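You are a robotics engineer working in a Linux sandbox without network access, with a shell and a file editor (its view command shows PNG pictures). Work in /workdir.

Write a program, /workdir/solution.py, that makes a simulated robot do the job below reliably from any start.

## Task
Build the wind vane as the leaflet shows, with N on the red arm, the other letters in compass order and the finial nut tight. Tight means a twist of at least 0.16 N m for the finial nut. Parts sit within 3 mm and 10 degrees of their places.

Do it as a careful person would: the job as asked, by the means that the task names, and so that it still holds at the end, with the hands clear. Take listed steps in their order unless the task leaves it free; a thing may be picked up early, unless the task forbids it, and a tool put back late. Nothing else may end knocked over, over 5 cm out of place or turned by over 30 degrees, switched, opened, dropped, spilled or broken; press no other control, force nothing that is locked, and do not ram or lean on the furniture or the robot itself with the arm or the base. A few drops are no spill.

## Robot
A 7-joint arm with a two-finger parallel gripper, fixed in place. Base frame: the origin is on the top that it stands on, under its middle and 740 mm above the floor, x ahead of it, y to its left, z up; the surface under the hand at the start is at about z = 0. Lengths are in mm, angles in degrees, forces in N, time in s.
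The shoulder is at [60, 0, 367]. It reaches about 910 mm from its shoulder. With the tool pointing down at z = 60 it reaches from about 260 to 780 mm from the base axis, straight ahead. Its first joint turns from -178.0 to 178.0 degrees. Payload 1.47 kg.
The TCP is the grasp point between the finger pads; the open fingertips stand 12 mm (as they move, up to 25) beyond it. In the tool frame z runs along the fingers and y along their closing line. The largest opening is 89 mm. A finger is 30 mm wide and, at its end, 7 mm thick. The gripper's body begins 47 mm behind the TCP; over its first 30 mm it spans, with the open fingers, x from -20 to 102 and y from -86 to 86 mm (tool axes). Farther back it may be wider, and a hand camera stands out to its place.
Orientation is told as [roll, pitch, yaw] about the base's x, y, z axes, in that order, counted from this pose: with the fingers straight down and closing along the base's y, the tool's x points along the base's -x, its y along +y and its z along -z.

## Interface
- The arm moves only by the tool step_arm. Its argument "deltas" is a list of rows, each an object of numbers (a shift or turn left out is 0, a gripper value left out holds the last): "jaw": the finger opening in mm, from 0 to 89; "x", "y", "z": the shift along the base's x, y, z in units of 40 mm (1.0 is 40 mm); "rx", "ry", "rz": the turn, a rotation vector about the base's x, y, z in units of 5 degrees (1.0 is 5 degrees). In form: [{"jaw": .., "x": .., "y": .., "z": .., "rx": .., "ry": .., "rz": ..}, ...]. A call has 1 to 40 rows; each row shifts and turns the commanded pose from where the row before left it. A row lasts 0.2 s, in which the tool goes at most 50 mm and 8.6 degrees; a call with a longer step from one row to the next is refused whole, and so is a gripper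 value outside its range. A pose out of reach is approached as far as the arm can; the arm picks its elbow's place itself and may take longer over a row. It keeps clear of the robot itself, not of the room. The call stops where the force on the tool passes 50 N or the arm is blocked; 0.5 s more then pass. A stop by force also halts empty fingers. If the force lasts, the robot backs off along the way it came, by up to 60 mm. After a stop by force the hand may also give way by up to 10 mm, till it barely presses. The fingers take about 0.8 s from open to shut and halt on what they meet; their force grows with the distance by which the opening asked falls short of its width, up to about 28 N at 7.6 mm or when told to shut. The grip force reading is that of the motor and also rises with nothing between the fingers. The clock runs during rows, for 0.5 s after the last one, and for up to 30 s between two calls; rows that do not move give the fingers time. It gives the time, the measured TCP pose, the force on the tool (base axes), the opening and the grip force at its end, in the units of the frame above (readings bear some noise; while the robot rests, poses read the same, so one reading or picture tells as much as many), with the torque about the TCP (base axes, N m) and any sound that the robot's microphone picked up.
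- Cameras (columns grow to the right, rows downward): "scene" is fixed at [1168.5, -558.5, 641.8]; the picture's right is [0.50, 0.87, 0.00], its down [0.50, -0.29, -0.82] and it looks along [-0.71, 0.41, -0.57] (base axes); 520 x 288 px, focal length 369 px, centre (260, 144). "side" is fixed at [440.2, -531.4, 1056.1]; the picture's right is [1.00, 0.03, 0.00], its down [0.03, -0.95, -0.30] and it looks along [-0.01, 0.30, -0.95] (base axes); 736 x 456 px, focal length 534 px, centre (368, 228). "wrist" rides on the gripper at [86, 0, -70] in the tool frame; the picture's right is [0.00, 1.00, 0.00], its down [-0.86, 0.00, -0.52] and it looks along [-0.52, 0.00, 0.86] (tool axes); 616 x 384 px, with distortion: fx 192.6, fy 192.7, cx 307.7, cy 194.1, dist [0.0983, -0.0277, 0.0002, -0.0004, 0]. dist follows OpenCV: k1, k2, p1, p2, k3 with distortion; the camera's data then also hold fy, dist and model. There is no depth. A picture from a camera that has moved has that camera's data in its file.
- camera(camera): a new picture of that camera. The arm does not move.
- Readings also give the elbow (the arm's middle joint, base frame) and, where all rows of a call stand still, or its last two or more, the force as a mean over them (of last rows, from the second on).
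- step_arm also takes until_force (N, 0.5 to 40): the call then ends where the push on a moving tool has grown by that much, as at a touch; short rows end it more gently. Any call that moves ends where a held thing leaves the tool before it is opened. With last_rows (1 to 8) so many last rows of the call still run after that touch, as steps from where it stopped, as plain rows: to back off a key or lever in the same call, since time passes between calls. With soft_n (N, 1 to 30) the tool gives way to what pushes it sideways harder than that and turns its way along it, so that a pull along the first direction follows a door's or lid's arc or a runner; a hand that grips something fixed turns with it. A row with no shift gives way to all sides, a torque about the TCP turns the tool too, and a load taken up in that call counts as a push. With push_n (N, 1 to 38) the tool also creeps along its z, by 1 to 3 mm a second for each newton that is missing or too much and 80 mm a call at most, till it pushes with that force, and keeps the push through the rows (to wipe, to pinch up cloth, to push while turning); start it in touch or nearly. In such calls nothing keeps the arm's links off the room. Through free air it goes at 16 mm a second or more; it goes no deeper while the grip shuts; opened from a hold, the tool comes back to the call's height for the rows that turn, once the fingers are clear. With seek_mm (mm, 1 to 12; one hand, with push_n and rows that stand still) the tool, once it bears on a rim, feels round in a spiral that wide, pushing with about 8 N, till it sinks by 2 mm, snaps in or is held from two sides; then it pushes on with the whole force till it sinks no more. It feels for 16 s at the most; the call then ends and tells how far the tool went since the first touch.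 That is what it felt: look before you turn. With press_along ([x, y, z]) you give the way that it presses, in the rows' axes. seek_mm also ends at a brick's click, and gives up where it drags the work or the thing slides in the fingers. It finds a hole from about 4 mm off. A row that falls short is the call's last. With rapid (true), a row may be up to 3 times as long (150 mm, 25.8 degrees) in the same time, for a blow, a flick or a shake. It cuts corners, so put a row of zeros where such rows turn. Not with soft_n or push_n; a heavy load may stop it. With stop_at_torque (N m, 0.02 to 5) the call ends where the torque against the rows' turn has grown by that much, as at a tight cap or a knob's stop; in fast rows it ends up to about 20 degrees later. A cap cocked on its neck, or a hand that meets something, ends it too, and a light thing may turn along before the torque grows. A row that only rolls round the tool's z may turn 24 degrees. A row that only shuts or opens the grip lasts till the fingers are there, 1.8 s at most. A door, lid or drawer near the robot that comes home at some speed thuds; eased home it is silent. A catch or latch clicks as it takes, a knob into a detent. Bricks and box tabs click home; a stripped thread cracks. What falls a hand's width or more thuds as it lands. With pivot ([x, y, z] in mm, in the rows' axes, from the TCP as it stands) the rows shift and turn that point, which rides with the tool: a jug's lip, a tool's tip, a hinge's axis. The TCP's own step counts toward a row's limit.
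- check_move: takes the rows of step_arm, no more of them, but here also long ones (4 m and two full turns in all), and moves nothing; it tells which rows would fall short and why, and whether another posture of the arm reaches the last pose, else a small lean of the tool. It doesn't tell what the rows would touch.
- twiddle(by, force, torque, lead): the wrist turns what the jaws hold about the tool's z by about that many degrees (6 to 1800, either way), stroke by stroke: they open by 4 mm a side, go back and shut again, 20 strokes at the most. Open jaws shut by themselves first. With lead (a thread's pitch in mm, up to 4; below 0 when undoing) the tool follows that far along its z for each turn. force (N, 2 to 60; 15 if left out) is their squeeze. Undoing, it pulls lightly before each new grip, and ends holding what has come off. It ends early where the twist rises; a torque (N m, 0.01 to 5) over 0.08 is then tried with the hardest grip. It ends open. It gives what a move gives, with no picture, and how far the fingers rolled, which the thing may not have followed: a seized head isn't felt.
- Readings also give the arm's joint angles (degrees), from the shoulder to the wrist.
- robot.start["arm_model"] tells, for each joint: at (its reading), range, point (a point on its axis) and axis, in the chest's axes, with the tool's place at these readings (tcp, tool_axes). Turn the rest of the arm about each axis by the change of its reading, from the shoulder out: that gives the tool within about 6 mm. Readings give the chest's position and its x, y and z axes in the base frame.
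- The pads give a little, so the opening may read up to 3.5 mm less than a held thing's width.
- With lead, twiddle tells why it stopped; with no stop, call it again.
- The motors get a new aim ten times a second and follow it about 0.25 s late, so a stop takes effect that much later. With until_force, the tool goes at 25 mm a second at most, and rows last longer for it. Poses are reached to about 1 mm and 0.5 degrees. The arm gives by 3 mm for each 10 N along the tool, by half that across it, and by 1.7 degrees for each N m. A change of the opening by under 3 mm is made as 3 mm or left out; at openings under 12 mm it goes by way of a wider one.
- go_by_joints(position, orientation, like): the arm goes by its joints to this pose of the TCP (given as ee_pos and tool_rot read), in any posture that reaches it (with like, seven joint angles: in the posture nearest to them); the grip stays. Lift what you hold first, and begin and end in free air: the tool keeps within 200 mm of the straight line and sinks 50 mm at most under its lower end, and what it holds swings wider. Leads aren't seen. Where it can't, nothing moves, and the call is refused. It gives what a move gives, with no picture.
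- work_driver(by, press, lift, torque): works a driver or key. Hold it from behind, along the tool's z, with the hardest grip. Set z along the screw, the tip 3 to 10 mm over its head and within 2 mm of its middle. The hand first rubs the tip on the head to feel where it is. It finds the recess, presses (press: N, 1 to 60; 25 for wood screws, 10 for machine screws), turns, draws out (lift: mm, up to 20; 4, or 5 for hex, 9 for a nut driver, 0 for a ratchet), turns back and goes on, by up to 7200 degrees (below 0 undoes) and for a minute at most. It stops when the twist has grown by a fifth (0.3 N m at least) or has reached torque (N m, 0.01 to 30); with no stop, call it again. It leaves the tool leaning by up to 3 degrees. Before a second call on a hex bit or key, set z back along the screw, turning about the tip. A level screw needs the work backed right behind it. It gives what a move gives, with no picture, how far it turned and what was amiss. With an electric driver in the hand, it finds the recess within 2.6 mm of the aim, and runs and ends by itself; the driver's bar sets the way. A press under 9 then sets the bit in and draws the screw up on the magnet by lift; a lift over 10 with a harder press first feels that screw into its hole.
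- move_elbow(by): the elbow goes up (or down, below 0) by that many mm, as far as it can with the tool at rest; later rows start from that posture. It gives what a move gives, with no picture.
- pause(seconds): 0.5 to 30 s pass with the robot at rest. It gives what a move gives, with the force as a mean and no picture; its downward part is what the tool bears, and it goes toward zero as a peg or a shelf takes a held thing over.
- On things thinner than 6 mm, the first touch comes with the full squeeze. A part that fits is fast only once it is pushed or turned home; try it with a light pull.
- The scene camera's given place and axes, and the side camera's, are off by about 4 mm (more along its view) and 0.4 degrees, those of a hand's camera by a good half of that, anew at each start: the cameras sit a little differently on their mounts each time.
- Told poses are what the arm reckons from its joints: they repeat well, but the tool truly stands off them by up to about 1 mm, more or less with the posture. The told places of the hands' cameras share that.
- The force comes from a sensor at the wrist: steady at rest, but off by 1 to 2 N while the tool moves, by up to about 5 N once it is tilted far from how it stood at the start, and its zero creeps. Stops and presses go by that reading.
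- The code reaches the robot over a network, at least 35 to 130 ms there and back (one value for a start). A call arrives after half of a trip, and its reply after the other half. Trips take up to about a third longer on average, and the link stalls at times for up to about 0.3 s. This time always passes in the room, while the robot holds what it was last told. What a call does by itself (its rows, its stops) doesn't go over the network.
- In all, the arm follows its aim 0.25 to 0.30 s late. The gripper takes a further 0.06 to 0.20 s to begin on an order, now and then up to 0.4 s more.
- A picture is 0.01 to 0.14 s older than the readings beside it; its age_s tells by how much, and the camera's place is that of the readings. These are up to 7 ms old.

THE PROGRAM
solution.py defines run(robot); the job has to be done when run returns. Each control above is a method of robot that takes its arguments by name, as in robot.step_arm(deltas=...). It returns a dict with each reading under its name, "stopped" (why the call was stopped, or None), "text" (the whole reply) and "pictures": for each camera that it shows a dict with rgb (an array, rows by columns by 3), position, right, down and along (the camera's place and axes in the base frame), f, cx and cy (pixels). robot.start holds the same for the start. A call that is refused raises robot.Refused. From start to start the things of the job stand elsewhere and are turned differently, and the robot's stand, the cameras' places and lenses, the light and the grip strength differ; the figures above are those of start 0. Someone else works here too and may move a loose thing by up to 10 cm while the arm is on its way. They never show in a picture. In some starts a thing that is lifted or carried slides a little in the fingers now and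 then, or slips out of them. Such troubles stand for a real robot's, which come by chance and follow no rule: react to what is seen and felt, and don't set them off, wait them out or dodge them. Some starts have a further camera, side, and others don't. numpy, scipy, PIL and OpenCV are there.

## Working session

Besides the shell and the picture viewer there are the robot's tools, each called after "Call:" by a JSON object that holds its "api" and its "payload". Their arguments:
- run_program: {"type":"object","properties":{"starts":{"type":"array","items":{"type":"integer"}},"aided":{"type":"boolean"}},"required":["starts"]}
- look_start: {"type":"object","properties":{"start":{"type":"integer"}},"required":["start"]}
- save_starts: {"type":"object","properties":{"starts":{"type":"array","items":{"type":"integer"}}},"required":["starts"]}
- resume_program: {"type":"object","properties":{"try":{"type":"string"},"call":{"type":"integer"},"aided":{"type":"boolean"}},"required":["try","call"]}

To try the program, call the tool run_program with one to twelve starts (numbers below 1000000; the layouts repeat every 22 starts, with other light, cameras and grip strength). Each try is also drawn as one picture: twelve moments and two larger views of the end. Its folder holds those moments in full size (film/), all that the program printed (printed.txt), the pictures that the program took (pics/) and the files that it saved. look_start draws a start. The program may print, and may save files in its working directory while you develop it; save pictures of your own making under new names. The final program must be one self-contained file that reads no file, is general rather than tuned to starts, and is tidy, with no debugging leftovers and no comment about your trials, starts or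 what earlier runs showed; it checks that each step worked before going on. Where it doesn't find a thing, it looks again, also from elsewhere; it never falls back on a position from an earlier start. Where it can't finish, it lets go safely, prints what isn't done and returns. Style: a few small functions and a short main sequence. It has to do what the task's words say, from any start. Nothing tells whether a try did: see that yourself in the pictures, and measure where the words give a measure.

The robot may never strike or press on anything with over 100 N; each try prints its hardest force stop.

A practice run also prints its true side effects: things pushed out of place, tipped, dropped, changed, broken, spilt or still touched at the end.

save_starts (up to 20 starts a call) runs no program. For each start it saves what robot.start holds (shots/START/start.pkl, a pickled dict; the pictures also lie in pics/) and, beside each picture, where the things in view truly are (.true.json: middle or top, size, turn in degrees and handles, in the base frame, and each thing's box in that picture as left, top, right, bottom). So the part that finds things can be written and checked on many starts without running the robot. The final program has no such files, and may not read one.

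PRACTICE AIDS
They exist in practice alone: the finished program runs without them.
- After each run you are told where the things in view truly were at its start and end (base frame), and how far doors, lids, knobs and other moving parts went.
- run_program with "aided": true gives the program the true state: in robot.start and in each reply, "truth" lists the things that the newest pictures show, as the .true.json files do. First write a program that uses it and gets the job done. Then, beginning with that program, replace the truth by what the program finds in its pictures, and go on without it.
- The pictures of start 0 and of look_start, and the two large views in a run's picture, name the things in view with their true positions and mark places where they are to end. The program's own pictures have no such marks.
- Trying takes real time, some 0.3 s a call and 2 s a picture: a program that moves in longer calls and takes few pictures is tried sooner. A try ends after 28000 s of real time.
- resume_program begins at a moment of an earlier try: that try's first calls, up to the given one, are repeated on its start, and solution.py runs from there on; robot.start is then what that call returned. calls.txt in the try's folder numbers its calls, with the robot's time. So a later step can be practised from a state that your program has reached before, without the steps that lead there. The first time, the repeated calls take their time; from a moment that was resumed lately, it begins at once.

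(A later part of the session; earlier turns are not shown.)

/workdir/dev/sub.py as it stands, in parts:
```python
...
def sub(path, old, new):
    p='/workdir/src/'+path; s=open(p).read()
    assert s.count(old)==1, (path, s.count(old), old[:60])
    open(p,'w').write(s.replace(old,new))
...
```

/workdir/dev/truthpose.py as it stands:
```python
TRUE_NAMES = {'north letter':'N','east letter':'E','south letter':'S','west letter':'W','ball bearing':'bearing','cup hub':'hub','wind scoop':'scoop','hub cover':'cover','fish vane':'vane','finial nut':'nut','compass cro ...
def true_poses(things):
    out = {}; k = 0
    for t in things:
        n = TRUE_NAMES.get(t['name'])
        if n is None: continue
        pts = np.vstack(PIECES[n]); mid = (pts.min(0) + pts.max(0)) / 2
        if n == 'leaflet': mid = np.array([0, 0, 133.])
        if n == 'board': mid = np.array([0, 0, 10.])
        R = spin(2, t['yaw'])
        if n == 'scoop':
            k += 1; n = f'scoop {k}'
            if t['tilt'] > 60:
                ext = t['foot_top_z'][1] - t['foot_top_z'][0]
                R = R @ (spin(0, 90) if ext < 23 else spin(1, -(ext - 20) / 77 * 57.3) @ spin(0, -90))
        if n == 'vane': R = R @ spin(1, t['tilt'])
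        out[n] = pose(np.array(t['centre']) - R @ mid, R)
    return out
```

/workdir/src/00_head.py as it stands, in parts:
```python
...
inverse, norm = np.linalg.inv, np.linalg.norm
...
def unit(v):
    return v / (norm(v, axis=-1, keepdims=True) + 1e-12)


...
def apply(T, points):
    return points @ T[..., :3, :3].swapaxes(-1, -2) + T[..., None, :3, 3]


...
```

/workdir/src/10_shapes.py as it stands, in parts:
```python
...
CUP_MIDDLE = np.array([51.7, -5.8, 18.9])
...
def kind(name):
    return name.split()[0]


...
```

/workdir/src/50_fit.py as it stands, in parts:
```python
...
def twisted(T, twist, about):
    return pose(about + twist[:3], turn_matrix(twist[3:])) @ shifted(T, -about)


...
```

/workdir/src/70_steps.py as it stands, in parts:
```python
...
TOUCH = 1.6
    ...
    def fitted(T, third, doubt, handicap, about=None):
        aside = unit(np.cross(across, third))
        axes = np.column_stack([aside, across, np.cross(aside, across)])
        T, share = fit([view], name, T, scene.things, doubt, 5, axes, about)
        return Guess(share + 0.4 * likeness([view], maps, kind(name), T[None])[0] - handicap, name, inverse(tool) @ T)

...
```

```bash
cd /workdir; cat src/70_steps.py
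```

```text
# ---------------------------------------------------------------- handling the parts

TOUCH = 1.6


def grip(scene, name, hold):
    """Shuts the jaws on a part. Returns the hold as it has turned out, and the poses that lift the part."""
    arm, lying = scene.arm, on_top(name, scene.things[name])
    path = pick_path(Space(without(scene.things, name)), name, hold, lying)
    arm.jaws(hold.opening)
    arm.travel(Space(scene.things), hand_balls(hold.opening), *path)
    if not scene.refit([scene.picture()], name, NEARLY):
        raise Trouble('it is not where it was')
    above, tool, *lift = scene.things[name] @ inverse(lying) @ path
    if arm.move(backed(tool, 25), 10, until_force=6) or arm.move(tool, 5, until_force=6):
        arm.move(above)
        raise Trouble('the hand met something')
    arm.jaws(0)
    if not 0.75 * hold.width - 1 < arm.opening < hold.width + 4:
        arm.jaws(hold.opening)
        arm.move(above)
        raise Trouble('the jaws missed it')
    return hold._replace(tool=hold.tool @ pose((inverse(tool) @ arm.tool)[:3, 3] * (1, 0, 1))), lift


def pick(scene, name, hold):
    """Takes a part up, and returns the hold as it has turned out."""
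    hold, lift = grip(scene, name, hold)
    del scene.things[name]
    for goal in lift:
        scene.arm.move(goal, 8, until_force=12)
    return hold


def carry(scene, name, plan, above):
    """Brings the held part to the loft above its place, which it first meets at that height."""
    arm, tool = scene.arm, plan.place @ plan.hold.tool
    loads = [load_balls(name, inverse(tool) @ shifted(plan.place, -sag * Z)) for sag in (0, SAG)]
    if not arm.empty():
        arm.travel(Space(scene.things), np.vstack([hand_balls(plan.hold.width), *loads]), *place_path(tool, above + LOFT))
    if arm.empty():
        raise Trouble('it slipped out')


def seen_in_hand(scene, view, name, hold):
    """Guesses at the held part's pose in the tool's frame: first as it was gripped, and then slid, swung or turned."""
    tool, across = scene.arm.tool, scene.arm.tool[:3, 1]
    gripped, down = tool @ inverse(hold.tool), unit(across * across[2] - Z)
    sight = middle_of(name, gripped) - view.camera[:3, 3]
    maps = [evidence(view, COLOURS[kind(name)], scene.things)]

    def fitted(T, third, doubt, handicap, about=None):
        aside = unit(np.cross(across, third))
        axes = np.column_stack([aside, across, np.cross(aside, across)])
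        T, share = fit([view], name, T, scene.things, doubt, 5, axes, about)
        return Guess(share + 0.4 * likeness([view], maps, kind(name), T[None])[0] - handicap, name, inverse(tool) @ T)

    guesses = [fitted(gripped, sight, (1.5, 0.5, 0.15, 1, 3, 1), 0)]
    for sag in range(3, SAG + 8, 3):
        guesses.append(fitted(shifted(gripped, sag * down), down, (0.3, 0.5, 3, 1, 0.7, 1), 0.05))
    for sag, swing in product((0, 5, 10), (12, -12, 25, -25)):
        swung = shifted(tool, sag * down) @ pose(18 * Z, spin(1, swing)) @ pose(-18 * Z) @ inverse(hold.tool)
        guesses.append(fitted(swung, sight, (2, 0.5, 0.7, 1, 4, 1), 0.12))
    if kind(name) == 'scoop' and hold.width > 30 and unit(sight)[2] < -0.6:
        cup = apply(gripped, CUP_MIDDLE[None])[0]
        for turn in (0, -4, -8, -12, 4, 8):
            turned = twisted(gripped, np.r_[0, 0, 0, turn * gripped[:3, 2]], cup)
            guesses.append(fitted(turned, sight, (1, 0.5, 0.15, 0.3, 3, 4), 0, cup))
    return guesses


def lower(arm, goal, zero, rims, slack):
    """Feels the tool down to a goal, slowly at the rims (heights above it), and circles where the part catches.

    Tells whether the part got there but for the slack, or else out of the fingers."""
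    circles = 2 * len(rims)
    for _ in range(80):
        miss, force = (goal - arm.tool)[:3, 3], arm.force - zero
        left, caught = -miss[2], force[2] > TOUCH
        if left < (slack if caught else 0.3) or arm.empty():
            return True
        if not caught:
            step = np.clip(min(left - rim - 2.5 for rim in (*rims, 0) if left > rim - 4), 0.9, 8)
            aside = 0.7 * miss[:2] if left > max(rims) + 0.5 else 0.15 * force[:2]
            arm.nudge(*[np.r_[aside, -step] / 2] * 2)
        elif circles:
            arm.circle(1.7 - 0.6 * (circles % 2 == 0))
            circles -= 1
        else:
            break
    return False


def touch_down(arm, goal, within):
    """Lowers the tool to a goal, or till the held part touches, which it may do within some height above it."""
    lower(arm, goal, arm.rest(), np.arange(0, within + 1, 5), np.inf)


def sounded(arm, guesses, rim):
    """A picture tells poorly how far a part has slid down, so it is set on a rim. Returns its pose in the tool's frame."""
    arm.move(shifted(rim @ inverse(best(guesses).pose), 5 * Z), 4, until_force=6)
    depth = (arm.tool @ guesses[0].pose - rim)[2, 3] + 2
    touch_down(arm, shifted(arm.tool, -depth * Z), depth)
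    misses = [(rim - arm.tool @ found.pose)[2, 3] - 0.5 for found in guesses]
    felt = [Guess(score - 0.04 * abs(miss), name, held @ pose(miss * (arm.tool @ held)[2, :3]))
            for (score, name, held), miss in zip(guesses, misses)]
    arm.nudge(2 * Z, 2 * Z)
    return best(felt).pose


def press(arm, goal, zero, most):
    """Pushes the tool down to a goal with at most that force. Once in touch, it gives way sideways."""
    step = 0.8
    for _ in range(80):
        miss, force = (goal - arm.tool)[:3, 3], arm.force - zero
        if miss[2] > -0.2 or force[2] > most:
            break
        aside = 0.15 * force[:2] + 0.5 * miss[:2] * (norm(force) < TOUCH)
        arm.nudge(*[np.r_[aside, -step] / 2] * 2)
        left = (arm.tool - goal)[2, 3]
        step = np.clip(min(1.5 * (-miss[2] - left), left - 3), 0.9, 4)


def release(scene, name, hold, T):
    scene.arm.jaws(hold.opening)
    scene.things[name] = T
    scene.arm.move(backed(scene.arm.tool, HOVER), 10, until_force=8)


def set_down(scene, name, plan):
    """Lays the held part on the bench."""
    arm = scene.arm
    carry(scene, name, plan, 0)
    held = best(seen_in_hand(scene, scene.picture(), name, plan.hold)).pose
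    tool = plan.place @ plan.hold.tool
    sag = apply(plan.place, surface(name))[:, 2].min() - apply(tool @ held, surface(name))[:, 2].min()
    touch_down(arm, shifted(tool, min(sag, 0) * Z), abs(sag) + 5)
    release(scene, name, plan.hold, on_top(name, arm.tool @ held))


def line_up(scene, name, plan, above):
    """Brings the held part just above its place, by one picture of both. Returns the place and the tool's pose there."""
    arm, on_carrier = scene.arm, inverse(scene.things[carrier(name)]) @ plan.place
    carry(scene, name, plan, above)
    view = scene.picture()
    guesses = seen_in_hand(scene, view, name, plan.hold)
    held = best(guesses).pose
    scene.follow_carrier(view, name, arm.tool @ held, plan.place)
    place = scene.things[carrier(name)] @ on_carrier
    if (place @ inverse(held) - place @ plan.hold.tool)[2, 3] > 3:
        held = sounded(arm, guesses, place @ pose((0, 5, above)))
    goal = place @ inverse(held)
    if not arm.holds(plan.hold) or Space(scene.things).room(goal, hand_balls(plan.hold.width)) < -1:
        raise Trouble('it has slid too far in the hand')
    arm.move(shifted(goal, (above + 5) * Z), 4, until_force=6)
    return place, goal


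def feel_on(scene, name, plan, rims, slack, beyond=0):
    """Lowers the held part to its place, which it returns. Where it stays on the rim, it is tried a little aside and looked at anew."""
    arm = scene.arm
    for turns in ((0, 1, 2), (0, 3, 4), (5, 6, 7)):
        place, goal = line_up(scene, name, plan, rims[0])
        plan, zero = plan._replace(place=place), arm.rest()
        for turn in turns:
            aim = shifted(goal, 1.2 * np.sqrt(turn) * spin(2, 137.5 * turn) @ X)
            if turn and (arm.tool - goal)[2, 3] > rims[0] - 2:
                arm.move(shifted(aim, (rims[0] + 4) * Z), 2, until_force=6)
            if lower(arm, shifted(aim, -beyond * Z), zero, np.add(rims, beyond), slack + beyond):
                return place
            arm.nudge(2 * Z, 2 * Z)
        arm.move(shifted(goal, (rims[0] + LOFT) * Z), 4)
    raise Trouble('it does not go on')


def turn_hub(scene, hold):
    """Turns the hub, which spins freely, by the scoop in the hand to stand as in the leaflet. Returns the motion."""
    arm, hub, start = scene.arm, scene.things['hub'], scene.arm.tool
    stray = min(turn_between(hub, seats(scene.things, 'hub'))[:, 2], key=abs)
    end = hub @ yawed(stray) @ inverse(hub) @ start
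    fixed = without(scene.things, 'hub', *[name for name in STEPS if carrier(name) == 'hub'])
    if abs(stray) > 3 and not arm.empty() and passable(Space(fixed), hold, (start, end, backed(end, HOVER))):
        arm.orbit(hub[:3, 3], stray)
        scene.put('hub', hub @ yawed(turn_between(start, arm.tool)[2]))
    return scene.things['hub'] @ inverse(hub)


def slide_on(scene, name, plan):
    """Slides the held part onto its tab, its peg or the mast, and lets go."""
    above = entry(name)
    place = feel_on(scene, name, plan, [above, above - THREAD] if name in HEIGHTS else [above], 6)
    if carrier(name) == 'hub':
        place = turn_hub(scene, plan.hold) @ place
    release(scene, name, plan.hold, place)
    scene.confirm(name, place)


def fork(mast, yaw, tilt, height):
    """The tool's pose with its fingers on both sides of the mast and their lowest corners at a height."""
    R = spin(2, yaw) @ DOWN @ spin(1, tilt)
    return pose((*mast[:2], height + 3.5) - R @ (-12.5 * np.sign(R[2, 0]) * (tilt != 0), 0, tip(FORK) - 3.5), R)


def fork_path(scene):
    """Tool poses for pushing the bearing down: flat as far as the mast's tip allows, and tilted for the rest."""
    space, mast, foot = Space(without(scene.things, 'bearing')), scene.things['cross'][:3, 3], MAST_FOOT + 10
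    paths = [[fork(mast, yaw, *stage) for stage in ((0, MAST_TOP + 22), (0, foot + 24), (0, foot + 29),
                                                    (tilt, foot + 29), (tilt, foot - 2))]
             for yaw in range(0, 360, 20) for tilt in (40, -40)]
    paths = [path for path in paths if space.room(np.array(path), hand_balls(FORK)).min() > 1]
    costs = [min(space.ways(*path)[1], default=np.inf) + 0.1 * gap(path[0], scene.arm.tool)[1] + pose_cost(path[-1], FORK)
             for path in paths]
    if min(costs, default=np.inf) == np.inf:
        raise Trouble('no room to press it down')
    return paths[np.argmin(costs)]


def press_bearing(scene):
    """Pushes the bearing down the mast with the fingertips."""
    arm, path = scene.arm, fork_path(scene)
    arm.jaws(FORK)
    arm.travel(Space(scene.things), hand_balls(FORK), *path)
    for start, goal in (path[:2], path[3:]):
        arm.move(start, 10)
        press(arm, goal, arm.rest(), 41)
        left = (arm.tool - goal)[2, 3]
        arm.nudge(*[3 * Z] * 5)
        if left > 5:
            break
    arm.jaws(30)
    arm.move(backed(arm.tool, HOVER), 10, until_force=8)
    scene.confirm('bearing', seats(scene.things, 'bearing')[0])


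def fit_bearing(scene, name, plan):
    """Starts the tight bearing on the mast, and then presses it home."""
    arm = scene.arm
    place, goal = line_up(scene, name, plan, 3)
    zero, goal = arm.rest(), shifted(goal, -2 * Z)
    for radius in (1, 1.7, 2.4):
        press(arm, goal, zero, 3.5)
        arm.circle(radius)
    press(arm, shifted(goal, -3 * Z), zero, 14)
    release(scene, name, plan.hold, place)
    press_bearing(scene)


def tighten_nut(scene, hold):
    """Turns the gripped nut tight. After each turn the pads are set so low that they cover it all the way down."""
    arm, seat = scene.arm, seats(scene.things, 'nut')[0]
    low = (*arm.tool[:2, 3], seat[2, 3] + 3 + tip(hold.width))
    for _ in range(10):
        stop = arm.note(arm.robot.twiddle(by=360, force=15, torque=NUT_TORQUE, lead=NUT_LEAD)) or ''
        if 'torque asked for' in stop or arm.empty():
            break
        arm.move(pose(low, spin(2, heading(-arm.tool[:3, 0])) @ DOWN), 3, until_force=6)
    release(scene, 'nut', hold, seat)
    if 'torque asked for' not in stop:
        scene.lose('nut', seat[:3, 3])
        raise Trouble('it does not get tight')
    scene.confirm('nut', seat)


def screw_on_nut(scene, name, plan):
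    """Sets the nut on the thread and turns it tight."""
    feel_on(scene, name, plan, [3], 1.2, beyond=2)
    if not scene.arm.holds(plan.hold):
        raise Trouble('it slipped out')
    tighten_nut(scene, plan.hold)
```

```bash
cd /workdir
cat src/00_head.py src/90_run.py src/40_arm.py
```

```text
"""Builds the wind vane of the leaflet.

Every thing on the bench has a model made of convex pieces, which is fitted to the hand
camera's pictures. Grasps and paths are planned against these models. Each part is looked at,
picked, looked at in the hand, felt onto its seat and looked at again. Lengths are in mm,
angles in degrees; a pose is a 4 x 4 matrix in the base frame.
"""
from collections import Counter, namedtuple
from contextlib import suppress
from functools import cache, cached_property
from itertools import islice, product

import cv2
import numpy as np
from scipy.sparse.csgraph import dijkstra
from scipy.spatial import ConvexHull, cKDTree
from scipy.spatial.transform import Rotation

X, Y, Z = np.eye(3)
inverse, norm = np.linalg.inv, np.linalg.norm
RANDOM = np.random.default_rng(1)


class Trouble(Exception):
    """A step did not work out."""


# ---------------------------------------------------------------- poses

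def unit(v):
    return v / (norm(v, axis=-1, keepdims=True) + 1e-12)


def spin(axis, degrees):
    """Rotation matrices about the x, y or z axis (0, 1, 2)."""
    angle = np.radians(degrees)
    i, j = (axis + 1) % 3, (axis + 2) % 3
    R = np.zeros(np.shape(angle) + (3, 3))
    R[..., axis, axis] = 1
    R[..., i, i] = R[..., j, j] = np.cos(angle)
    R[..., j, i], R[..., i, j] = np.sin(angle), -np.sin(angle)
    return R


def pose(at=(0, 0, 0), R=np.eye(3)):
    T = np.zeros(np.broadcast_shapes(np.shape(at)[:-1], R.shape[:-2]) + (4, 4))
    T[..., :3, :3], T[..., :3, 3], T[..., 3, 3] = R, at, 1
    return T


def yawed(degrees):
    return pose(R=spin(2, degrees))


def shifted(T, by):
    return pose(by) @ T


def backed(tool, by):
    return tool @ pose(-by * Z)


def apply(T, points):
    return points @ T[..., :3, :3].swapaxes(-1, -2) + T[..., None, :3, 3]


def turn_matrix(vector):
    return Rotation.from_rotvec(vector, degrees=True).as_matrix()


def turn_between(A, B):
    """The rotation vector, in base axes, that turns pose A into pose B."""
    return Rotation.from_matrix(B[..., :3, :3] @ A[..., :3, :3].swapaxes(-1, -2)).as_rotvec(degrees=True)


def gap(A, B):
    """Distance and angle between two poses."""
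    return norm(A[..., :3, 3] - B[..., :3, 3], axis=-1), norm(turn_between(A, B), axis=-1)


def heading(v):
    return np.degrees(np.arctan2(v[1], v[0]))


def between(A, B, step, turn):
    """Evenly spaced poses from A (left out) to B."""
    count = int(np.ceil(max(*np.divide(gap(A, B), (step, turn)), 1)))
    shift, vector = B[:3, 3] - A[:3, 3], turn_between(A, B)
    return [pose(A[:3, 3] + t * shift, turn_matrix(t * vector) @ A[:3, :3])
            for t in np.arange(1, count + 1) / count]




# ---------------------------------------------------------------- the job

def let_go(scene, name, hold, lying):
    """Frees the hand of a part: on a clear spot of the bench, or else on whatever is under it."""
    arm = scene.arm
    for _ in range(2):
        with suppress(Trouble):
            arm.rest()
            if not arm.empty() and (plan := parking_plan(scene.things, name, hold, lying)):
                return set_down(scene, name, plan)
    if not arm.empty():
        arm.move(shifted(arm.tool, -arm.tool[2, 3] * Z), 4, until_force=4)
        release(scene, name, hold, arm.tool)
    scene.lose(name, arm.tool[:3, 3])


def handle(scene, name, plan, finish):
    """Picks a part and has finish bring it to its place. Where that fails, the hand is freed."""
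    lying = scene.things[name]
    plan = plan._replace(hold=pick(scene, name, plan.hold))
    try:
        finish(scene, name, plan)
    except Trouble:
        if name not in (*scene.things, *scene.last_seen):
            let_go(scene, name, plan.hold, lying)
        scene.review(scene.things['cross'][:3, 3] + 60 * Z)
        raise


def advance(scene, name):
    """Seats a part, or else makes that easier: by clearing its seat, laying it anew or moving a neighbour."""
    if not (name in scene.things or scene.find_on_cross(name) or scene.find_again(name)):
        raise Trouble('it is not to be seen')
    scene.inspect(name)
    if name != 'nut' and sits(scene.things, name):
        return scene.confirm(name, scene.things[name])
    if name == 'bearing' and on_mast(scene.things, name):
        return press_bearing(scene)
    blockers = scene.neighbours(name, 6, seats(scene.things, name)[0])
    if not blockers and (plan := direct_plan(scene.things, name)):
        if name == 'nut' and on_mast(scene.things, name):
            return tighten_nut(scene, grip(scene, name, plan.hold)[0])
        return handle(scene, name, plan, {'bearing': fit_bearing, 'nut': screw_on_nut}.get(name, slide_on))
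    moves = [(other, None) for other in blockers] or [
        (name, direct_plan), (name, staging_plan), *[(other, None) for other in (*scene.neighbours(name, 60), name)]]
    for mover, onward in moves:
        if mover != name:
            scene.inspect(mover)
        if plan := staging_plan(scene.things, mover, onward):
            return handle(scene, mover, plan, set_down)
    raise Trouble('the hand cannot get at it')


def run(robot):
    scene, tries = Scene(Arm(robot)), Counter()
    while scene.loose() and tries[name := scene.loose()[0]] < 15:
        tries[name] += 1
        try:
            if not scene.surveyed:
                scene.survey()
            advance(scene, name)
            if not scene.loose():
                scene.check_all()
        except Trouble as trouble:
            print(f'{name}: {trouble}')
    print('Not done: ' + ', '.join(scene.loose()) if scene.loose() else 'The wind vane is built.')


# ---------------------------------------------------------------- driving the arm

def told_pose(reply):
    return pose(reply['ee_pos'], Rotation.from_euler('xyz', reply['tool_rot'], degrees=True).as_matrix() @ DOWN)


class Arm:
    """The arm with its newest readings, which are corrected by the offsets of its joints."""

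    def __init__(self, robot):
        self.robot, self.offsets = robot, np.zeros(7)
        self.note(robot.start)

    def note(self, reply):
        """Takes the readings of a reply and tells why its call was stopped, if it was."""
        self.tool = warp(reply['joint angles'], self.offsets) @ told_pose(reply)
        self.joints = reply['joint angles'] + self.offsets
        self.opening, self.force = reply['gripper_width'], np.array(reply['wrist_force'])
        self.reply = reply
        return reply['stopped']

    def rows(self, goal, step):
        count = min(len(between(self.tool, goal, step, 6)), 40)
        change = np.r_[(goal - self.tool)[:3, 3] / 40, turn_between(self.tool, goal) / 5] / count
        return [dict(zip(('x', 'y', 'z', 'rx', 'ry', 'rz'), change.tolist()))] * count

    def move(self, goal, step=20, **options):
        """Goes straight to a pose."""
        return self.note(self.robot.step_arm(deltas=self.rows(goal, step), **options))

    def nudge(self, *shifts):
        """Shifts the aim a little, step by step, and rests, so that the force reads true."""
        rows = [dict(zip('xyz', np.divide(shift, 40).tolist())) for shift in shifts]
        return self.note(self.robot.step_arm(deltas=rows + [{}, {}]))

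    def rest(self):
        """The force that the sensor reads at rest."""
        self.nudge()
        return self.force

    def circle(self, radius):
        angles = np.linspace(0, 2 * np.pi, 11)
        ring = radius * np.column_stack([np.cos(angles), np.sin(angles), 0 * angles])
        return self.nudge(*np.diff([0 * Z, *ring, 0 * Z], axis=0))

    def orbit(self, centre, degrees):
        """Goes gently round an upright axis."""
        count = int(abs(degrees) / 2) + 1
        return self.note(self.robot.step_arm(deltas=[{'rz': float(degrees) / 5 / count}] * count, until_force=3,
                                             pivot=((centre - self.tool[:3, 3]) * (1, 1, 0)).tolist()))

    def jaws(self, opening):
        return self.note(self.robot.step_arm(deltas=[{'jaw': float(min(opening, 89))}]))

    def empty(self):
        return self.opening < 2

    def holds(self, hold):
        return abs(self.opening - hold.width) < min(4, hold.width / 2)

    def hop(self, q):
        """Goes by the joints to a posture nearby, and tells whether the robot took that posture."""
        goal = frames(q - self.offsets)[6]
        angles = Rotation.from_matrix(goal[:3, :3] @ DOWN).as_euler('xyz', degrees=True)
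        try:
            reply = self.robot.go_by_joints(position=goal[:3, 3].tolist(), orientation=angles.tolist(),
                                            like=(q - self.offsets).tolist())
        except self.robot.Refused:
            if abs(self.joints - q).max() < 30:
                REFUSED_POSTURES.append(q)
            return False
        if stop := self.note(reply):
            raise Trouble(stop)
        return (gap(frames(self.joints), frames(q))[1] < [60] * 2 + [18] * 5).all()

    def travel(self, space, shape, *path, floor=50):
        """Goes round everything to the start of a path, in a posture that can follow it."""
        for stride in (45, 35, 25, 20, 15, 10):
            nodes = route(space, shape, self.joints, *space.ways(*path), floor)
            if all(self.hop(q) for a, b in zip(nodes, nodes[1:]) for q in joint_steps(a, b, stride)):
                return
        raise Trouble('the robot refuses every way')
```

```bash
cd /workdir; cat src/60_scene.py; cat dev/build.sh; cat dev/wrap.py
```

```text
# ---------------------------------------------------------------- keeping track of the bench

ABOVE_ALL, ABOVE_PARTS, ABOVE_BENCH = 285, 110, 50
SHIFTED, NEARLY = (3, 3, 0.7, 0.1, 0.1, 2), (1.5, 1.5, 0.7, 1, 1, 3)
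MOVABLE, BORNE_OUT = ('board', 'rest', *STEPS), 0.4


class Scene:
    """Where the things are, as the hand camera has seen them."""

    def __init__(self, arm):
        self.arm, self.things, self.seated, self.last_seen = arm, {'stand': pose()}, [], {}
        self.mount = inverse(arm.tool) @ camera_pose(arm.reply['pictures']['wrist'])
        self.calibration, self.surveyed = Calibration(), False

    def put(self, name, T):
        """Notes where a thing is; what is seated on it goes along."""
        for other in self.seated:
            if carrier(other) == name:
                self.put(other, T @ inverse(self.things[name]) @ self.things[other])
        self.things[name] = T
        self.last_seen.pop(name, None)

    def lose(self, name, near):
        self.things.pop(name, None)
        self.last_seen[name] = near * (1, 1, 0)
        self.seated = [other for other in self.seated if other != name]
        for rider in [other for other in self.seated if carrier(other) == name]:
            self.lose(rider, near)

    def loose(self):
        return [name for name in STEPS if name not in self.seated]

    def missing(self):
        return [name for name in MOVABLE if name not in self.things]

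    def picture(self):
        return View(self.arm.robot.camera(camera='wrist')['pictures']['wrist'], self.arm.reply, self.calibration)

    def look(self, targets, ways, distance, floor):
        """Pictures of some targets, each from its way, as far as the arm can get there."""
        space, views = Space(self.things), []
        for target, way in zip(*np.broadcast_arrays(targets, ways)):
            for tool in viewpoints(space, self.arm, self.mount, target, way, distance, floor)[:3]:
                with suppress(Trouble):
                    self.arm.travel(space, hand_balls(round(self.arm.opening)), tool, floor=floor)
                    views.append(self.picture())
                    break
        if not views:
            raise Trouble('the camera cannot get there')
        return views

    def look_round(self, target, distance, sides=(-100, 0, 100), floor=ABOVE_BENCH):
        return self.look(target, spin(2, heading(-target) + np.array(sides)) @ (0.8 * X + Z), distance, floor)

    def look_over_bench(self):
        spots = [(x, y, 0) for y in (130, -120) for x in np.sign(y) * np.array([330, 110, -110, -330])]
        ways = [Z - 0.25 * np.sign(y) * Y for _, y, _ in spots]
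        cross = self.things['cross']
        return self.look(apply(cross, np.array(spots)), ways @ cross[:3, :3].T, 250, ABOVE_PARTS)

    def refit(self, views, name, doubt, reach=4, axes=np.eye(3)):
        """Fits a thing to new pictures, and tells whether they bear it out."""
        T, share = fit(views, name, self.things[name], without(self.things, name), doubt, reach, axes)
        if share > BORNE_OUT:
            self.put(name, T)
        return share > BORNE_OUT

    def find_cross(self):
        """Looks down from high up, ever wider, till the cross is seen. Its red arm gives its y axis."""
        views = []
        for sides in ((-50, 0, 50), (25, -25), (-95, 95)):
            ways = spin(2, sides) @ X
            views += self.look(SHOULDER * X + 380 * ways, Z - 0.15 * ways, 400, ABOVE_ALL)
            found = search(views, ['cross'], {'stand': pose()}, patch(pose(), (0, 800), (-600, 600), 6), 5)
            if found and found[0].score > (0.62 if len(views) < 6 else 0.5):
                turned = found[0].pose @ yawed([0, 90, 180, 270])
                arms = apply(turned, box((-9, 0, 9), range(50, 120, 5), [ARM_TOP]))
                self.put('cross', turned[votes(views, [evidence(view, ['red'], {}) for view in views], arms).argmax()])
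                return views
        raise Trouble('the cross is not to be seen')

    def find_leaflet(self, views):
        """Tries every pose for the leaflet, which stands on an easel beyond the red arm."""
        maps = [evidence(view, COLOURS['leaflet'], {}) for view in views]
        spots = box(range(-300, 301, 15), range(200, 421, 10), [0])
        poses = self.things['cross'] @ pose(spots, spin(2, range(-45, 46, 5))[:, None])
        scores = np.ravel([likeness(views, maps, 'leaflet', row) for row in poses])
        likeliest = np.vstack(poses)[np.argsort(-scores)[:60:5]]
        self.put('easel', best(judged(views, maps, 'leaflet', T, {}, False) for T in likeliest).pose)

    def survey(self):
        """Finds the cross, the leaflet and the parts, and learns how the camera sits on the hand."""
        self.arm.move(shifted(self.arm.tool, max(ABOVE_ALL + 60 - self.arm.tool[2, 3], 0) * Z))
        self.arm.jaws(0)
        self.things.update({f'walls {turn}': yawed(turn) @ pose(450 * X) for turn in (-45, 0, 45)})
        views = self.find_cross()
        cross = self.things['cross']
        self.things = {'stand': pose(), 'cross': cross, 'walls': cross}
        views += self.look(apply(cross, box((-120, 120), [300], [80])), cross[:3, :3] @ (Z - 0.6 * Y), 380, ABOVE_ALL)
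        self.find_leaflet(views)
        views += self.look_over_bench()
        views += self.look_round(cross[:3, 3] + 40 * Z, 220, (-135, -45, 45, 135), ABOVE_PARTS)
        self.things['cross'], self.calibration = calibrate(views, 'cross', cross, self.things)
        self.arm.offsets = self.calibration.offsets
        self.arm.rest()
        for view in views:
            view.correct(self.calibration)
        self.put('easel', fit(views, 'leaflet', self.things['easel'], {}, UPRIGHT, 8)[0])
        self.things.update(discover(views, self.missing(), self.things, patch(cross, *BENCH)))
        self.surveyed = True

    def bare(self, views, name):
        """In what share of a thing's place the pictures show the bare bench."""
        points, bare = apply(self.things[name], marks(kind(name))), []
        for view in views:
            mask = view.coloured(['teal', 'wood']) & ~grown(view.coloured(COLOURS[kind(name)]))
            bare += list(sample(np.float32(mask), view.project(points[view.sees(points, self.things)])[None])[0])
        return np.mean(bare) if len(bare) > 25 else 0

    def come_off(self, views, name):
        """Whether a seated part, which nothing on the mast holds down, is plainly missing from the pictures."""
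        if name not in TABS and set(STEPS[STEPS.index(name) + 1:]) & set(HEIGHTS) & set(self.seated):
            return False
        T, others = self.things[name], without(self.things, name)
        shown = sum(len(view.outline(name, T, others)) for view in views)
        return shown > 100 and fit(views, name, T, others, NEARLY, 4)[1] < BORNE_OUT / 2

    def forget_moved(self, views):
        for name in MOVABLE:
            if name in self.things and self.bare(views, name) > 0.6:
                self.lose(name, middle_of(name, self.things[name]))

    def find_on_cross(self, name):
        """Looks whether a part has got onto its seat, or hangs on the mast above it."""
        top = entry(name) if name in HEIGHTS else 0
        heights = {0, *range(top, 0 if name == 'bearing' else max(top - 20, 0), -4)}
        places = [shifted(seat, height * Z) for height in heights for seat in seats(self.things, name)[:3]]
        views = self.review(middle_of(name, shifted(places[0], top / 2 * Z)))
        maps = [evidence(view, COLOURS[kind(name)], self.things) for view in views]
        found = best(judged(views, maps, name, T, self.things, True) for T in places)
        if found.score > 0.6:
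            self.put(name, found.pose)
        return name in self.things

    def find_again(self, name):
        """Searches for a thing round the place where it was last, and then all over the bench."""
        if name in self.last_seen:
            near = self.last_seen.pop(name)
            views = self.look_round(near, 260, floor=ABOVE_PARTS)
            self.forget_moved(views)
            self.things.update(discover(views, self.missing(), self.things, patch(pose(near), *[(-220, 220)] * 2), 1, 0.6))
        if name not in self.things:
            views = self.look_over_bench()
            self.forget_moved(views)
            self.things.update(discover(views, self.missing(), self.things, patch(self.things['cross'], *BENCH), 3))
        return name in self.things

    def best_guess(self, views, name):
        """What lies about where a loose part was, and just how."""
        T, radius, others = self.things[name], bounds(name)[1] + 10, without(self.things, name)
        kin = {kind(other) for other in self.loose() if COLOURS[kind(other)] == COLOURS[kind(name)]}
        maps = [evidence(view, COLOURS[kind(name)], others) for view in views]
        guesses = search(views, sorted(kin), others, patch(pose(middle_of(name, T)), *[(-radius, radius)] * 2, 3), 1)
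        return best(guesses + [judged(views, maps, kind(name), T, others, tumbled) for tumbled in (False, True)])

    def inspect(self, name):
        """Looks closely at a loose part, to learn just how it lies and whether its neighbours have moved."""
        middle = middle_of(name, self.things[name])
        views = self.look_round(middle, 150 + bounds(name)[1] / 3)
        score, part, T = self.best_guess(views, name)
        if score < 0.5:
            self.lose(name, middle)
            raise Trouble('it is not where it was')
        if part != kind(name):
            self.things.update({name: self.things[part]} if part in self.things else {}, **{part: T})
            raise Trouble(f'that was {part}')
        self.put(name, T)
        self.forget_moved(views)
        for other in self.neighbours(name, 70):
            if overlap(name, T, other, self.things[other]):
                self.lose(other, middle)
            elif not self.refit(views, other, NEARLY):
                score, part, U = self.best_guess(views, other)
                if score > 0.6 and part == kind(other):
                    self.put(other, U)
        for other in set(self.last_seen) & set(self.missing()):
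            self.find_again(other)

    def neighbours(self, name, within, T=None):
        """The loose parts near a part, or near a pose T of it, the nearest first."""
        gaps = {other: distance(self.things[name] if T is None else T, name, self.things[other], other)
                for other in self.loose() if other != name and other in self.things}
        return [other for other in sorted(gaps, key=gaps.get) if gaps[other] < within]

    def follow_cross(self):
        """Searches for the cross round the place where it stood."""
        cross = self.things['cross']
        views = self.look_round(cross[:3, 3], 330, floor=2 * ABOVE_PARTS)
        found = search(views, ['cross'], without(self.things, 'cross', *self.seated),
                       patch(cross, (-220, 220), (-220, 220), 6), 2, heading(cross[:3, 0]) + np.arange(-40, 40))
        if found and found[0].score > 0.5:
            self.put('cross', found[0].pose)

    def follow_spin(self, views, name, riders):
        """Finds how far a part has turned on the mast, by its edges and by the colour of the riders that turn with it."""
        self.put(name, centred(self.things, name))
        T, others = self.things[name], without(self.things, name, *riders)
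        maps = [evidence(view, COLOURS[kind(riders[0])], others) for view in views if riders]

        def colour(turned):
            return sum((likeness(views, maps, kind(rider), turned @ inverse(T) @ self.things[rider]) for rider in riders),
                       np.zeros(len(turned)))

        turned = T @ yawed(np.arange(-60, 60, 1.5) * (1 if name == 'hub' else 3))
        fits = [fit(views, name, U, without(self.things, name), (0.5, 0.5, 0.5, 0.3, 0.3, 4), 5)
                for U in (turned[colour(turned).argmax()], *turned[::8])]
        self.put(name, max(fits, key=lambda found: found[1] + 0.3 * colour(found[0][None])[0])[0])

    def follow_carrier(self, view, name, T, place):
        """Fits what is to carry the held part, which is at pose T, to one picture; a level one tells little of depth."""
        sight = unit(place[:3, 3] - view.camera[:3, 3])
        axes, along = spin(2, heading(sight)), 0.1 + 0.9 * sight[2] ** 4
        self.things[name] = T
        moved = not self.refit([view], 'cross', (3 * along, *SHIFTED[1:]), 4, axes) and self.bare([view], 'cross') > 0.25
        if carrier(name) == 'hub':
            self.put('hub', centred(self.things, 'hub'))
            self.refit([view], 'hub', (0.7 * along, 0.7, 0.5, 0.3, 0.3, 5), 4, axes)
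        del self.things[name]
        if moved:
            raise Trouble('the cross has moved')

    def review(self, target, sides=(-55, 55)):
        """Looks at what is built so far, which may have shifted or turned. Returns the pictures."""
        views = self.look_round(target, 170, sides)
        if not self.refit(views, 'cross', SHIFTED, 6):
            self.follow_cross()
        if 'hub' in self.seated:
            self.follow_spin(views, 'hub', [name for name in self.seated if carrier(name) == 'hub'])
        if 'vane' in self.seated:
            self.follow_spin(views, 'vane', ['vane'])
        for name in self.seated[::-1]:
            if self.come_off(views, name):
                self.lose(name, self.things[name][:3, 3])
        self.forget_moved(views)
        return views

    def confirm(self, name, seat):
        """Looks whether a part has come to sit on its seat; from other sides too, if that is not plain."""
        self.things[name] = seat
        self.seated.append(name)
        for sides in ((-55, 55), (-125, 0, 125)):
            views = self.review(middle_of(name, seat), sides)
            if name in self.seated and self.refit(views, name, (2, 2, 3, 3, 3, 5), 5) and sits(self.things, name):
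                return
        self.lose(name, seat[:3, 3])
        raise Trouble('it does not sit on its seat')

    def check_all(self):
        """Looks from high above and from all sides whether the parts are still on."""
        self.forget_moved(self.look_round(self.things['cross'][:3, 3] + 60 * Z, 260, (-135, -45, 45, 135), 2 * ABOVE_PARTS))
#!/bin/bash
# usage: build.sh [extra files appended]
cd /workdir; cat src/*.py "$@" > solution.py; python -m py_compile solution.py; rm -rf __pycache__; wc -l solution.py


# ======================== dev logging ========================
import pickle, time, functools, traceback, sys
LOG = open('log.txt', 'w')
np.set_printoptions(precision=1, suppress=True, linewidth=220)
DEV = dict(depth=0, truth={}, arm=None, scene=None, pics=0, states=[])
def log(*a): print('%5.0f %s' % (DEV['arm'].reply['clock'] if DEV['arm'] else 0, ' ' * DEV['depth']), *a, file=LOG, flush=True)
def brief(a):
    if isinstance(a, (str, int, float, bool)) or a is None: return str(a)
    if isinstance(a, Plan): return 'Plan(%s lean %.0f at %s up %s)' % (brief(a.hold), lean(a.place @ a.hold.tool), a.place[:3, 3], a.place[2, :3])
    if isinstance(a, Hold): return 'Hold(w%.0f c%.0f skew%.0f)' % (a.width, a.cost, gap(a.aim, a.tool)[1])
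    if isinstance(a, np.bool_): return str(a)
    if isinstance(a, list) and a and isinstance(a[0], View): return 'views%s' % [v.n for v in a]
    if isinstance(a, list) and a and isinstance(a[0], Guess): return ' '.join('%s %.2f %s' % (g.name, g.score, against(g.name, g.pose)) for g in a[:3])
    return ''
def against(name, T):
    th = true_poses(DEV['truth'].values())
    ks = [k for k in th if kind(k) == kind(name)]
    if not ks: return '?'
    k = min(ks, key=lambda k: norm(middle_of(k, th[k]) - middle_of(k, T)))
    d = middle_of(k, T) - middle_of(k, th[k]); a = turn_between(th[k], T)
    if kind(k) in ('bearing', 'cover', 'nut'): a = np.degrees(np.arccos(T[2, 2].clip(-1, 1)))
    elif kind(k) == 'hub': a = np.array([np.degrees(np.arccos(T[2, 2].clip(-1, 1))), (heading(T[:3, 0]) - heading(th[k][:3, 0]) + 60) % 120 - 60])
    return 'err%s%s' % (d, np.round(a))
def traced(owner, name, quiet=False):
    f = getattr(owner, name) if not isinstance(owner, dict) else owner[name]
    @functools.wraps(f)
    def g(*a, **k):
        if not quiet: log(name, *filter(None, map(brief, a)))
        DEV['depth'] += 1; t = time.process_time()
        try: r = f(*a, **k)
        except Trouble as e:
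            DEV['depth'] -= 1; log('!!', name, e); raise
        DEV['depth'] -= 1; t = time.process_time() - t
        if brief(r) not in ('', 'None') or name.endswith('plan') or t > 15 and quiet: log('->', name, brief(r), '%.0fs' % t)
        return r
    if isinstance(owner, dict): owner[name] = g
    else: setattr(owner, name, g)
for _n in 'advance grip carry set_down slide_on fit_bearing screw_on_nut tighten_nut press_bearing direct_plan staging_plan parking_plan let_go release lower press turn_hub sounded'.split(): traced(globals(), _n)
for _n in ('search', 'route'): traced(globals(), _n, True)
for _n in 'survey find_on_cross find_again inspect confirm lose follow_cross'.split(): traced(Scene, _n)
traced(Scene, 'look', True); traced(Arm, 'travel', True)
_note, _init, _fit, _discover, _advance, _run, _nudge, _line_up, _jaws, _seen = Arm.note, Scene.__init__, fit, discover, advance, run, Arm.nudge, line_up, Arm.jaws, seen_in_hand
def note(self, reply):
    r = _note(self, reply); DEV['arm'] = self
    if r: log('STOP', r[:150], self.tool[:3, 3], self.force, self.opening)
    if 'fingers rolled' in reply: log('twiddle', reply['fingers rolled'], self.tool[:3, 3], self.force)
    return r
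Arm.note = note
_hop = Arm.hop
def hop(self, q):
    q0, t0 = self.joints, self.reply['clock']
    ok = _hop(self, q)
    if not ok and self.joints is q0: log('HOP refused', q0, q)
    elif not ok or self.reply['clock'] - t0 > 35: log('HOP', ok, '%.1fs' % (self.reply['clock'] - t0), q0, q, self.joints)
    return ok
Arm.hop = hop
def nudge(self, *shifts):
    r = _nudge(self, *shifts); log('.', 'circle %.1f' % norm(shifts[0]) if len(shifts) > 8 else np.sum(shifts, 0), self.tool[:3, 3], 'F', self.force, self.opening); return r
Arm.nudge = nudge
def jaws(self, o):
    r = _jaws(self, o)
    if o == 0: log('shut', self.opening, 'F', self.force, 'lean %.0f' % lean(self.tool))
    return r
Arm.jaws = jaws
def take_truth(reply):
    new = reply.get('truth') or []
    for t in new:
        key = t['name']
        if key == 'wind scoop':
            old = [k for k, u in DEV['truth'].items() if u['name'] == key]
            near = [k for k in old if norm(np.subtract(DEV['truth'][k]['centre'], t['centre'])) < 12]
            key = near[0] if near else 'scoop%d' % len(old)
        DEV['truth'][key] = t
def picture(self):
    reply = self.arm.robot.camera(camera='wrist'); take_truth(reply)
    view = View(reply['pictures']['wrist'], self.arm.reply, self.calibration)
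    DEV['pics'] += 1; view.n = DEV['pics']
    DEV['states'].append(dict(n=view.n, clock=self.arm.reply['clock'], position=reply['pictures']['wrist']['position'], tool=self.arm.tool, joints=self.arm.joints, opening=self.arm.opening, cal=tuple(self.calibration),
                              readings={k: self.arm.reply[k] for k in ('ee_pos', 'tool_rot', 'joint angles', 'gripper_width')},
                              things=dict(self.things), seated=list(self.seated), truth=reply.get('truth')))
    return view
Scene.picture = picture
def fit(views, name, T, things, doubt, reach, *a):
    U, share = _fit(views, name, T, things, doubt, reach, *a)
    if sys._getframe(1).f_code.co_name not in ('judged', '<genexpr>', '<listcomp>', 'follow_spin', 'fitted') and (sys._getframe(1).f_code.co_name != 'come_off' or share < .36):
        log('fit', name, [v.n for v in views], 'share %.2f' % share, 'moved', middle_of(name, U) - middle_of(name, T), turn_between(T, U), against(name, U))
    return U, share
def seen_in_hand(scene, view, name, hold):
    guesses = _seen(scene, view, name, hold); held = best(guesses).pose; tool = scene.arm.tool; DEV['states'][-1].update(hold=tuple(hold), held=name)
    log('INHAND', name, view.n, 'lean %.0f camup %.1f' % (lean(tool), tool[2, 0]), 'nominal', against(name, tool @ inverse(hold.tool)), 'used', against(name, tool @ held), 'w', scene.arm.opening)
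    return guesses
_sounded = sounded
def sounded(arm, guesses, rim):
    held = _sounded(arm, guesses, rim); log('FELT', 'nominal', (arm.tool @ guesses[0].pose)[:3, 3] - (arm.tool @ held)[:3, 3], 'seen', (arm.tool @ best(guesses).pose)[:3, 3] - (arm.tool @ held)[:3, 3]); return held
_spin = Scene.follow_spin
def follow_spin(self, views, name, riders):
    T = self.things[name]; _spin(self, views, name, riders)
    log('spin', name, turn_between(T, self.things[name]), against(name, self.things[name]), 'yaw on cross %.0f' % heading((inverse(self.things['cross']) @ self.things[name])[:3, 0]))
Scene.follow_spin = follow_spin
def discover(*a, **k):
    found = _discover(*a, **k); log('discovered', *['%s %s |' % (n, against(n, T)) for n, T in found.items()]); return found
_cal = calibrate
def calibrate(views, *a):
    r = _cal(views, *a); log('CAL', against('cross', r[0]), np.round(r[1][0] * 10), r[1][1][:3, 3], turn_between(pose(), r[1][1]), 'clarity %.2f' % r[1][2]); return r
def advance(scene, name):
    DEV['scene'] = scene
    DEV['states'].append(dict(n=None, clock=scene.arm.reply['clock'], name=name, joints=scene.arm.joints, cal=tuple(scene.calibration), things=dict(scene.things), seated=list(scene.seated), last_seen=dict(scene.last_seen), mount=scene.mount))
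    try: return _advance(scene, name)
    finally: pickle.dump(DEV['states'], open('states.pkl', 'wb'))
def run(robot):
    t = time.process_time()
    try: _run(robot)
    except Exception: log(traceback.format_exc()); print(traceback.format_exc()[-400:])
    pickle.dump(DEV['states'], open('states.pkl', 'wb'))
    log('END cpu %.0f' % (time.process_time() - t))
```

```bash
cd /workdir; cat > /tmp/e1.py <<'EOF'
exec(open('/workdir/dev/sub.py').read())
sub('70_steps.py', """    if kind(name) == 'scoop' and hold.width > 30 and unit(sight)[2] < -0.6:
        cup = apply(gripped, CUP_MIDDLE[None])[0]
        for turn in (0, -4, -8, -12, 4, 8):
            turned = twisted(gripped, np.r_[0, 0, 0, turn * gripped[:3, 2]], cup)
            guesses.append(fitted(turned, sight, (1, 0.5, 0.15, 0.3, 3, 4), 0, cup))
""", """    if kind(name) == 'scoop' and hold.width > 30:
        cup, level = apply(gripped, CUP_MIDDLE[None])[0], unit(sight)[2] > -0.6
        for turn in range(-16, 13, 4):
            turned = twisted(gripped, np.r_[0, 0, 0, turn * gripped[:3, 2]], cup)
            guesses.append(fitted(turned, sight, (1, 0.5, 0.15, 0.3, 3, 4), 0.07 * level, cup))
""")
sub('70_steps.py', """            aside = 0.7 * miss[:2] if left > max(rims) + 0.5 else 0.15 * force[:2]
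""", """            free = left > max(rims) + 0.5 and norm(force[:2]) < TOUCH
            aside = 0.7 * miss[:2] if free else 0.15 * force[:2]
""")
EOF
python /tmp/e1.py; dev/build.sh dev/truthpose.py dev/wrap.py; OMP_NUM_THREADS=1 python dev/smoke.py 2>&1 | tail -5; cat dev/smoke.py
```

```text
1932 solution.py
smoke ok
# runs the start of solution.py against a kinematic stand-in that replays pictures; only catches plain errors
import pickle,sys,os; os.chdir('/tmp')
exec(open('/workdir/solution.py').read())
class Bot:
    class Refused(Exception): pass
    def __init__(s): s.start=pickle.load(open('/workdir/shots/0/start.pkl','rb')); s.r=dict(s.start,stopped=None); s.n=0; s.start['stopped']=None
    def step_arm(s,**k): return s.r
    def go_by_joints(s,position,orientation,like):
        s.n+=1
        if s.n>40: raise SystemExit('smoke ok')
        s.r=dict(s.r,ee_pos=position,tool_rot=orientation,**{'joint angles':like}); return s.r
    def camera(s,camera): return s.start
run(Bot())
```

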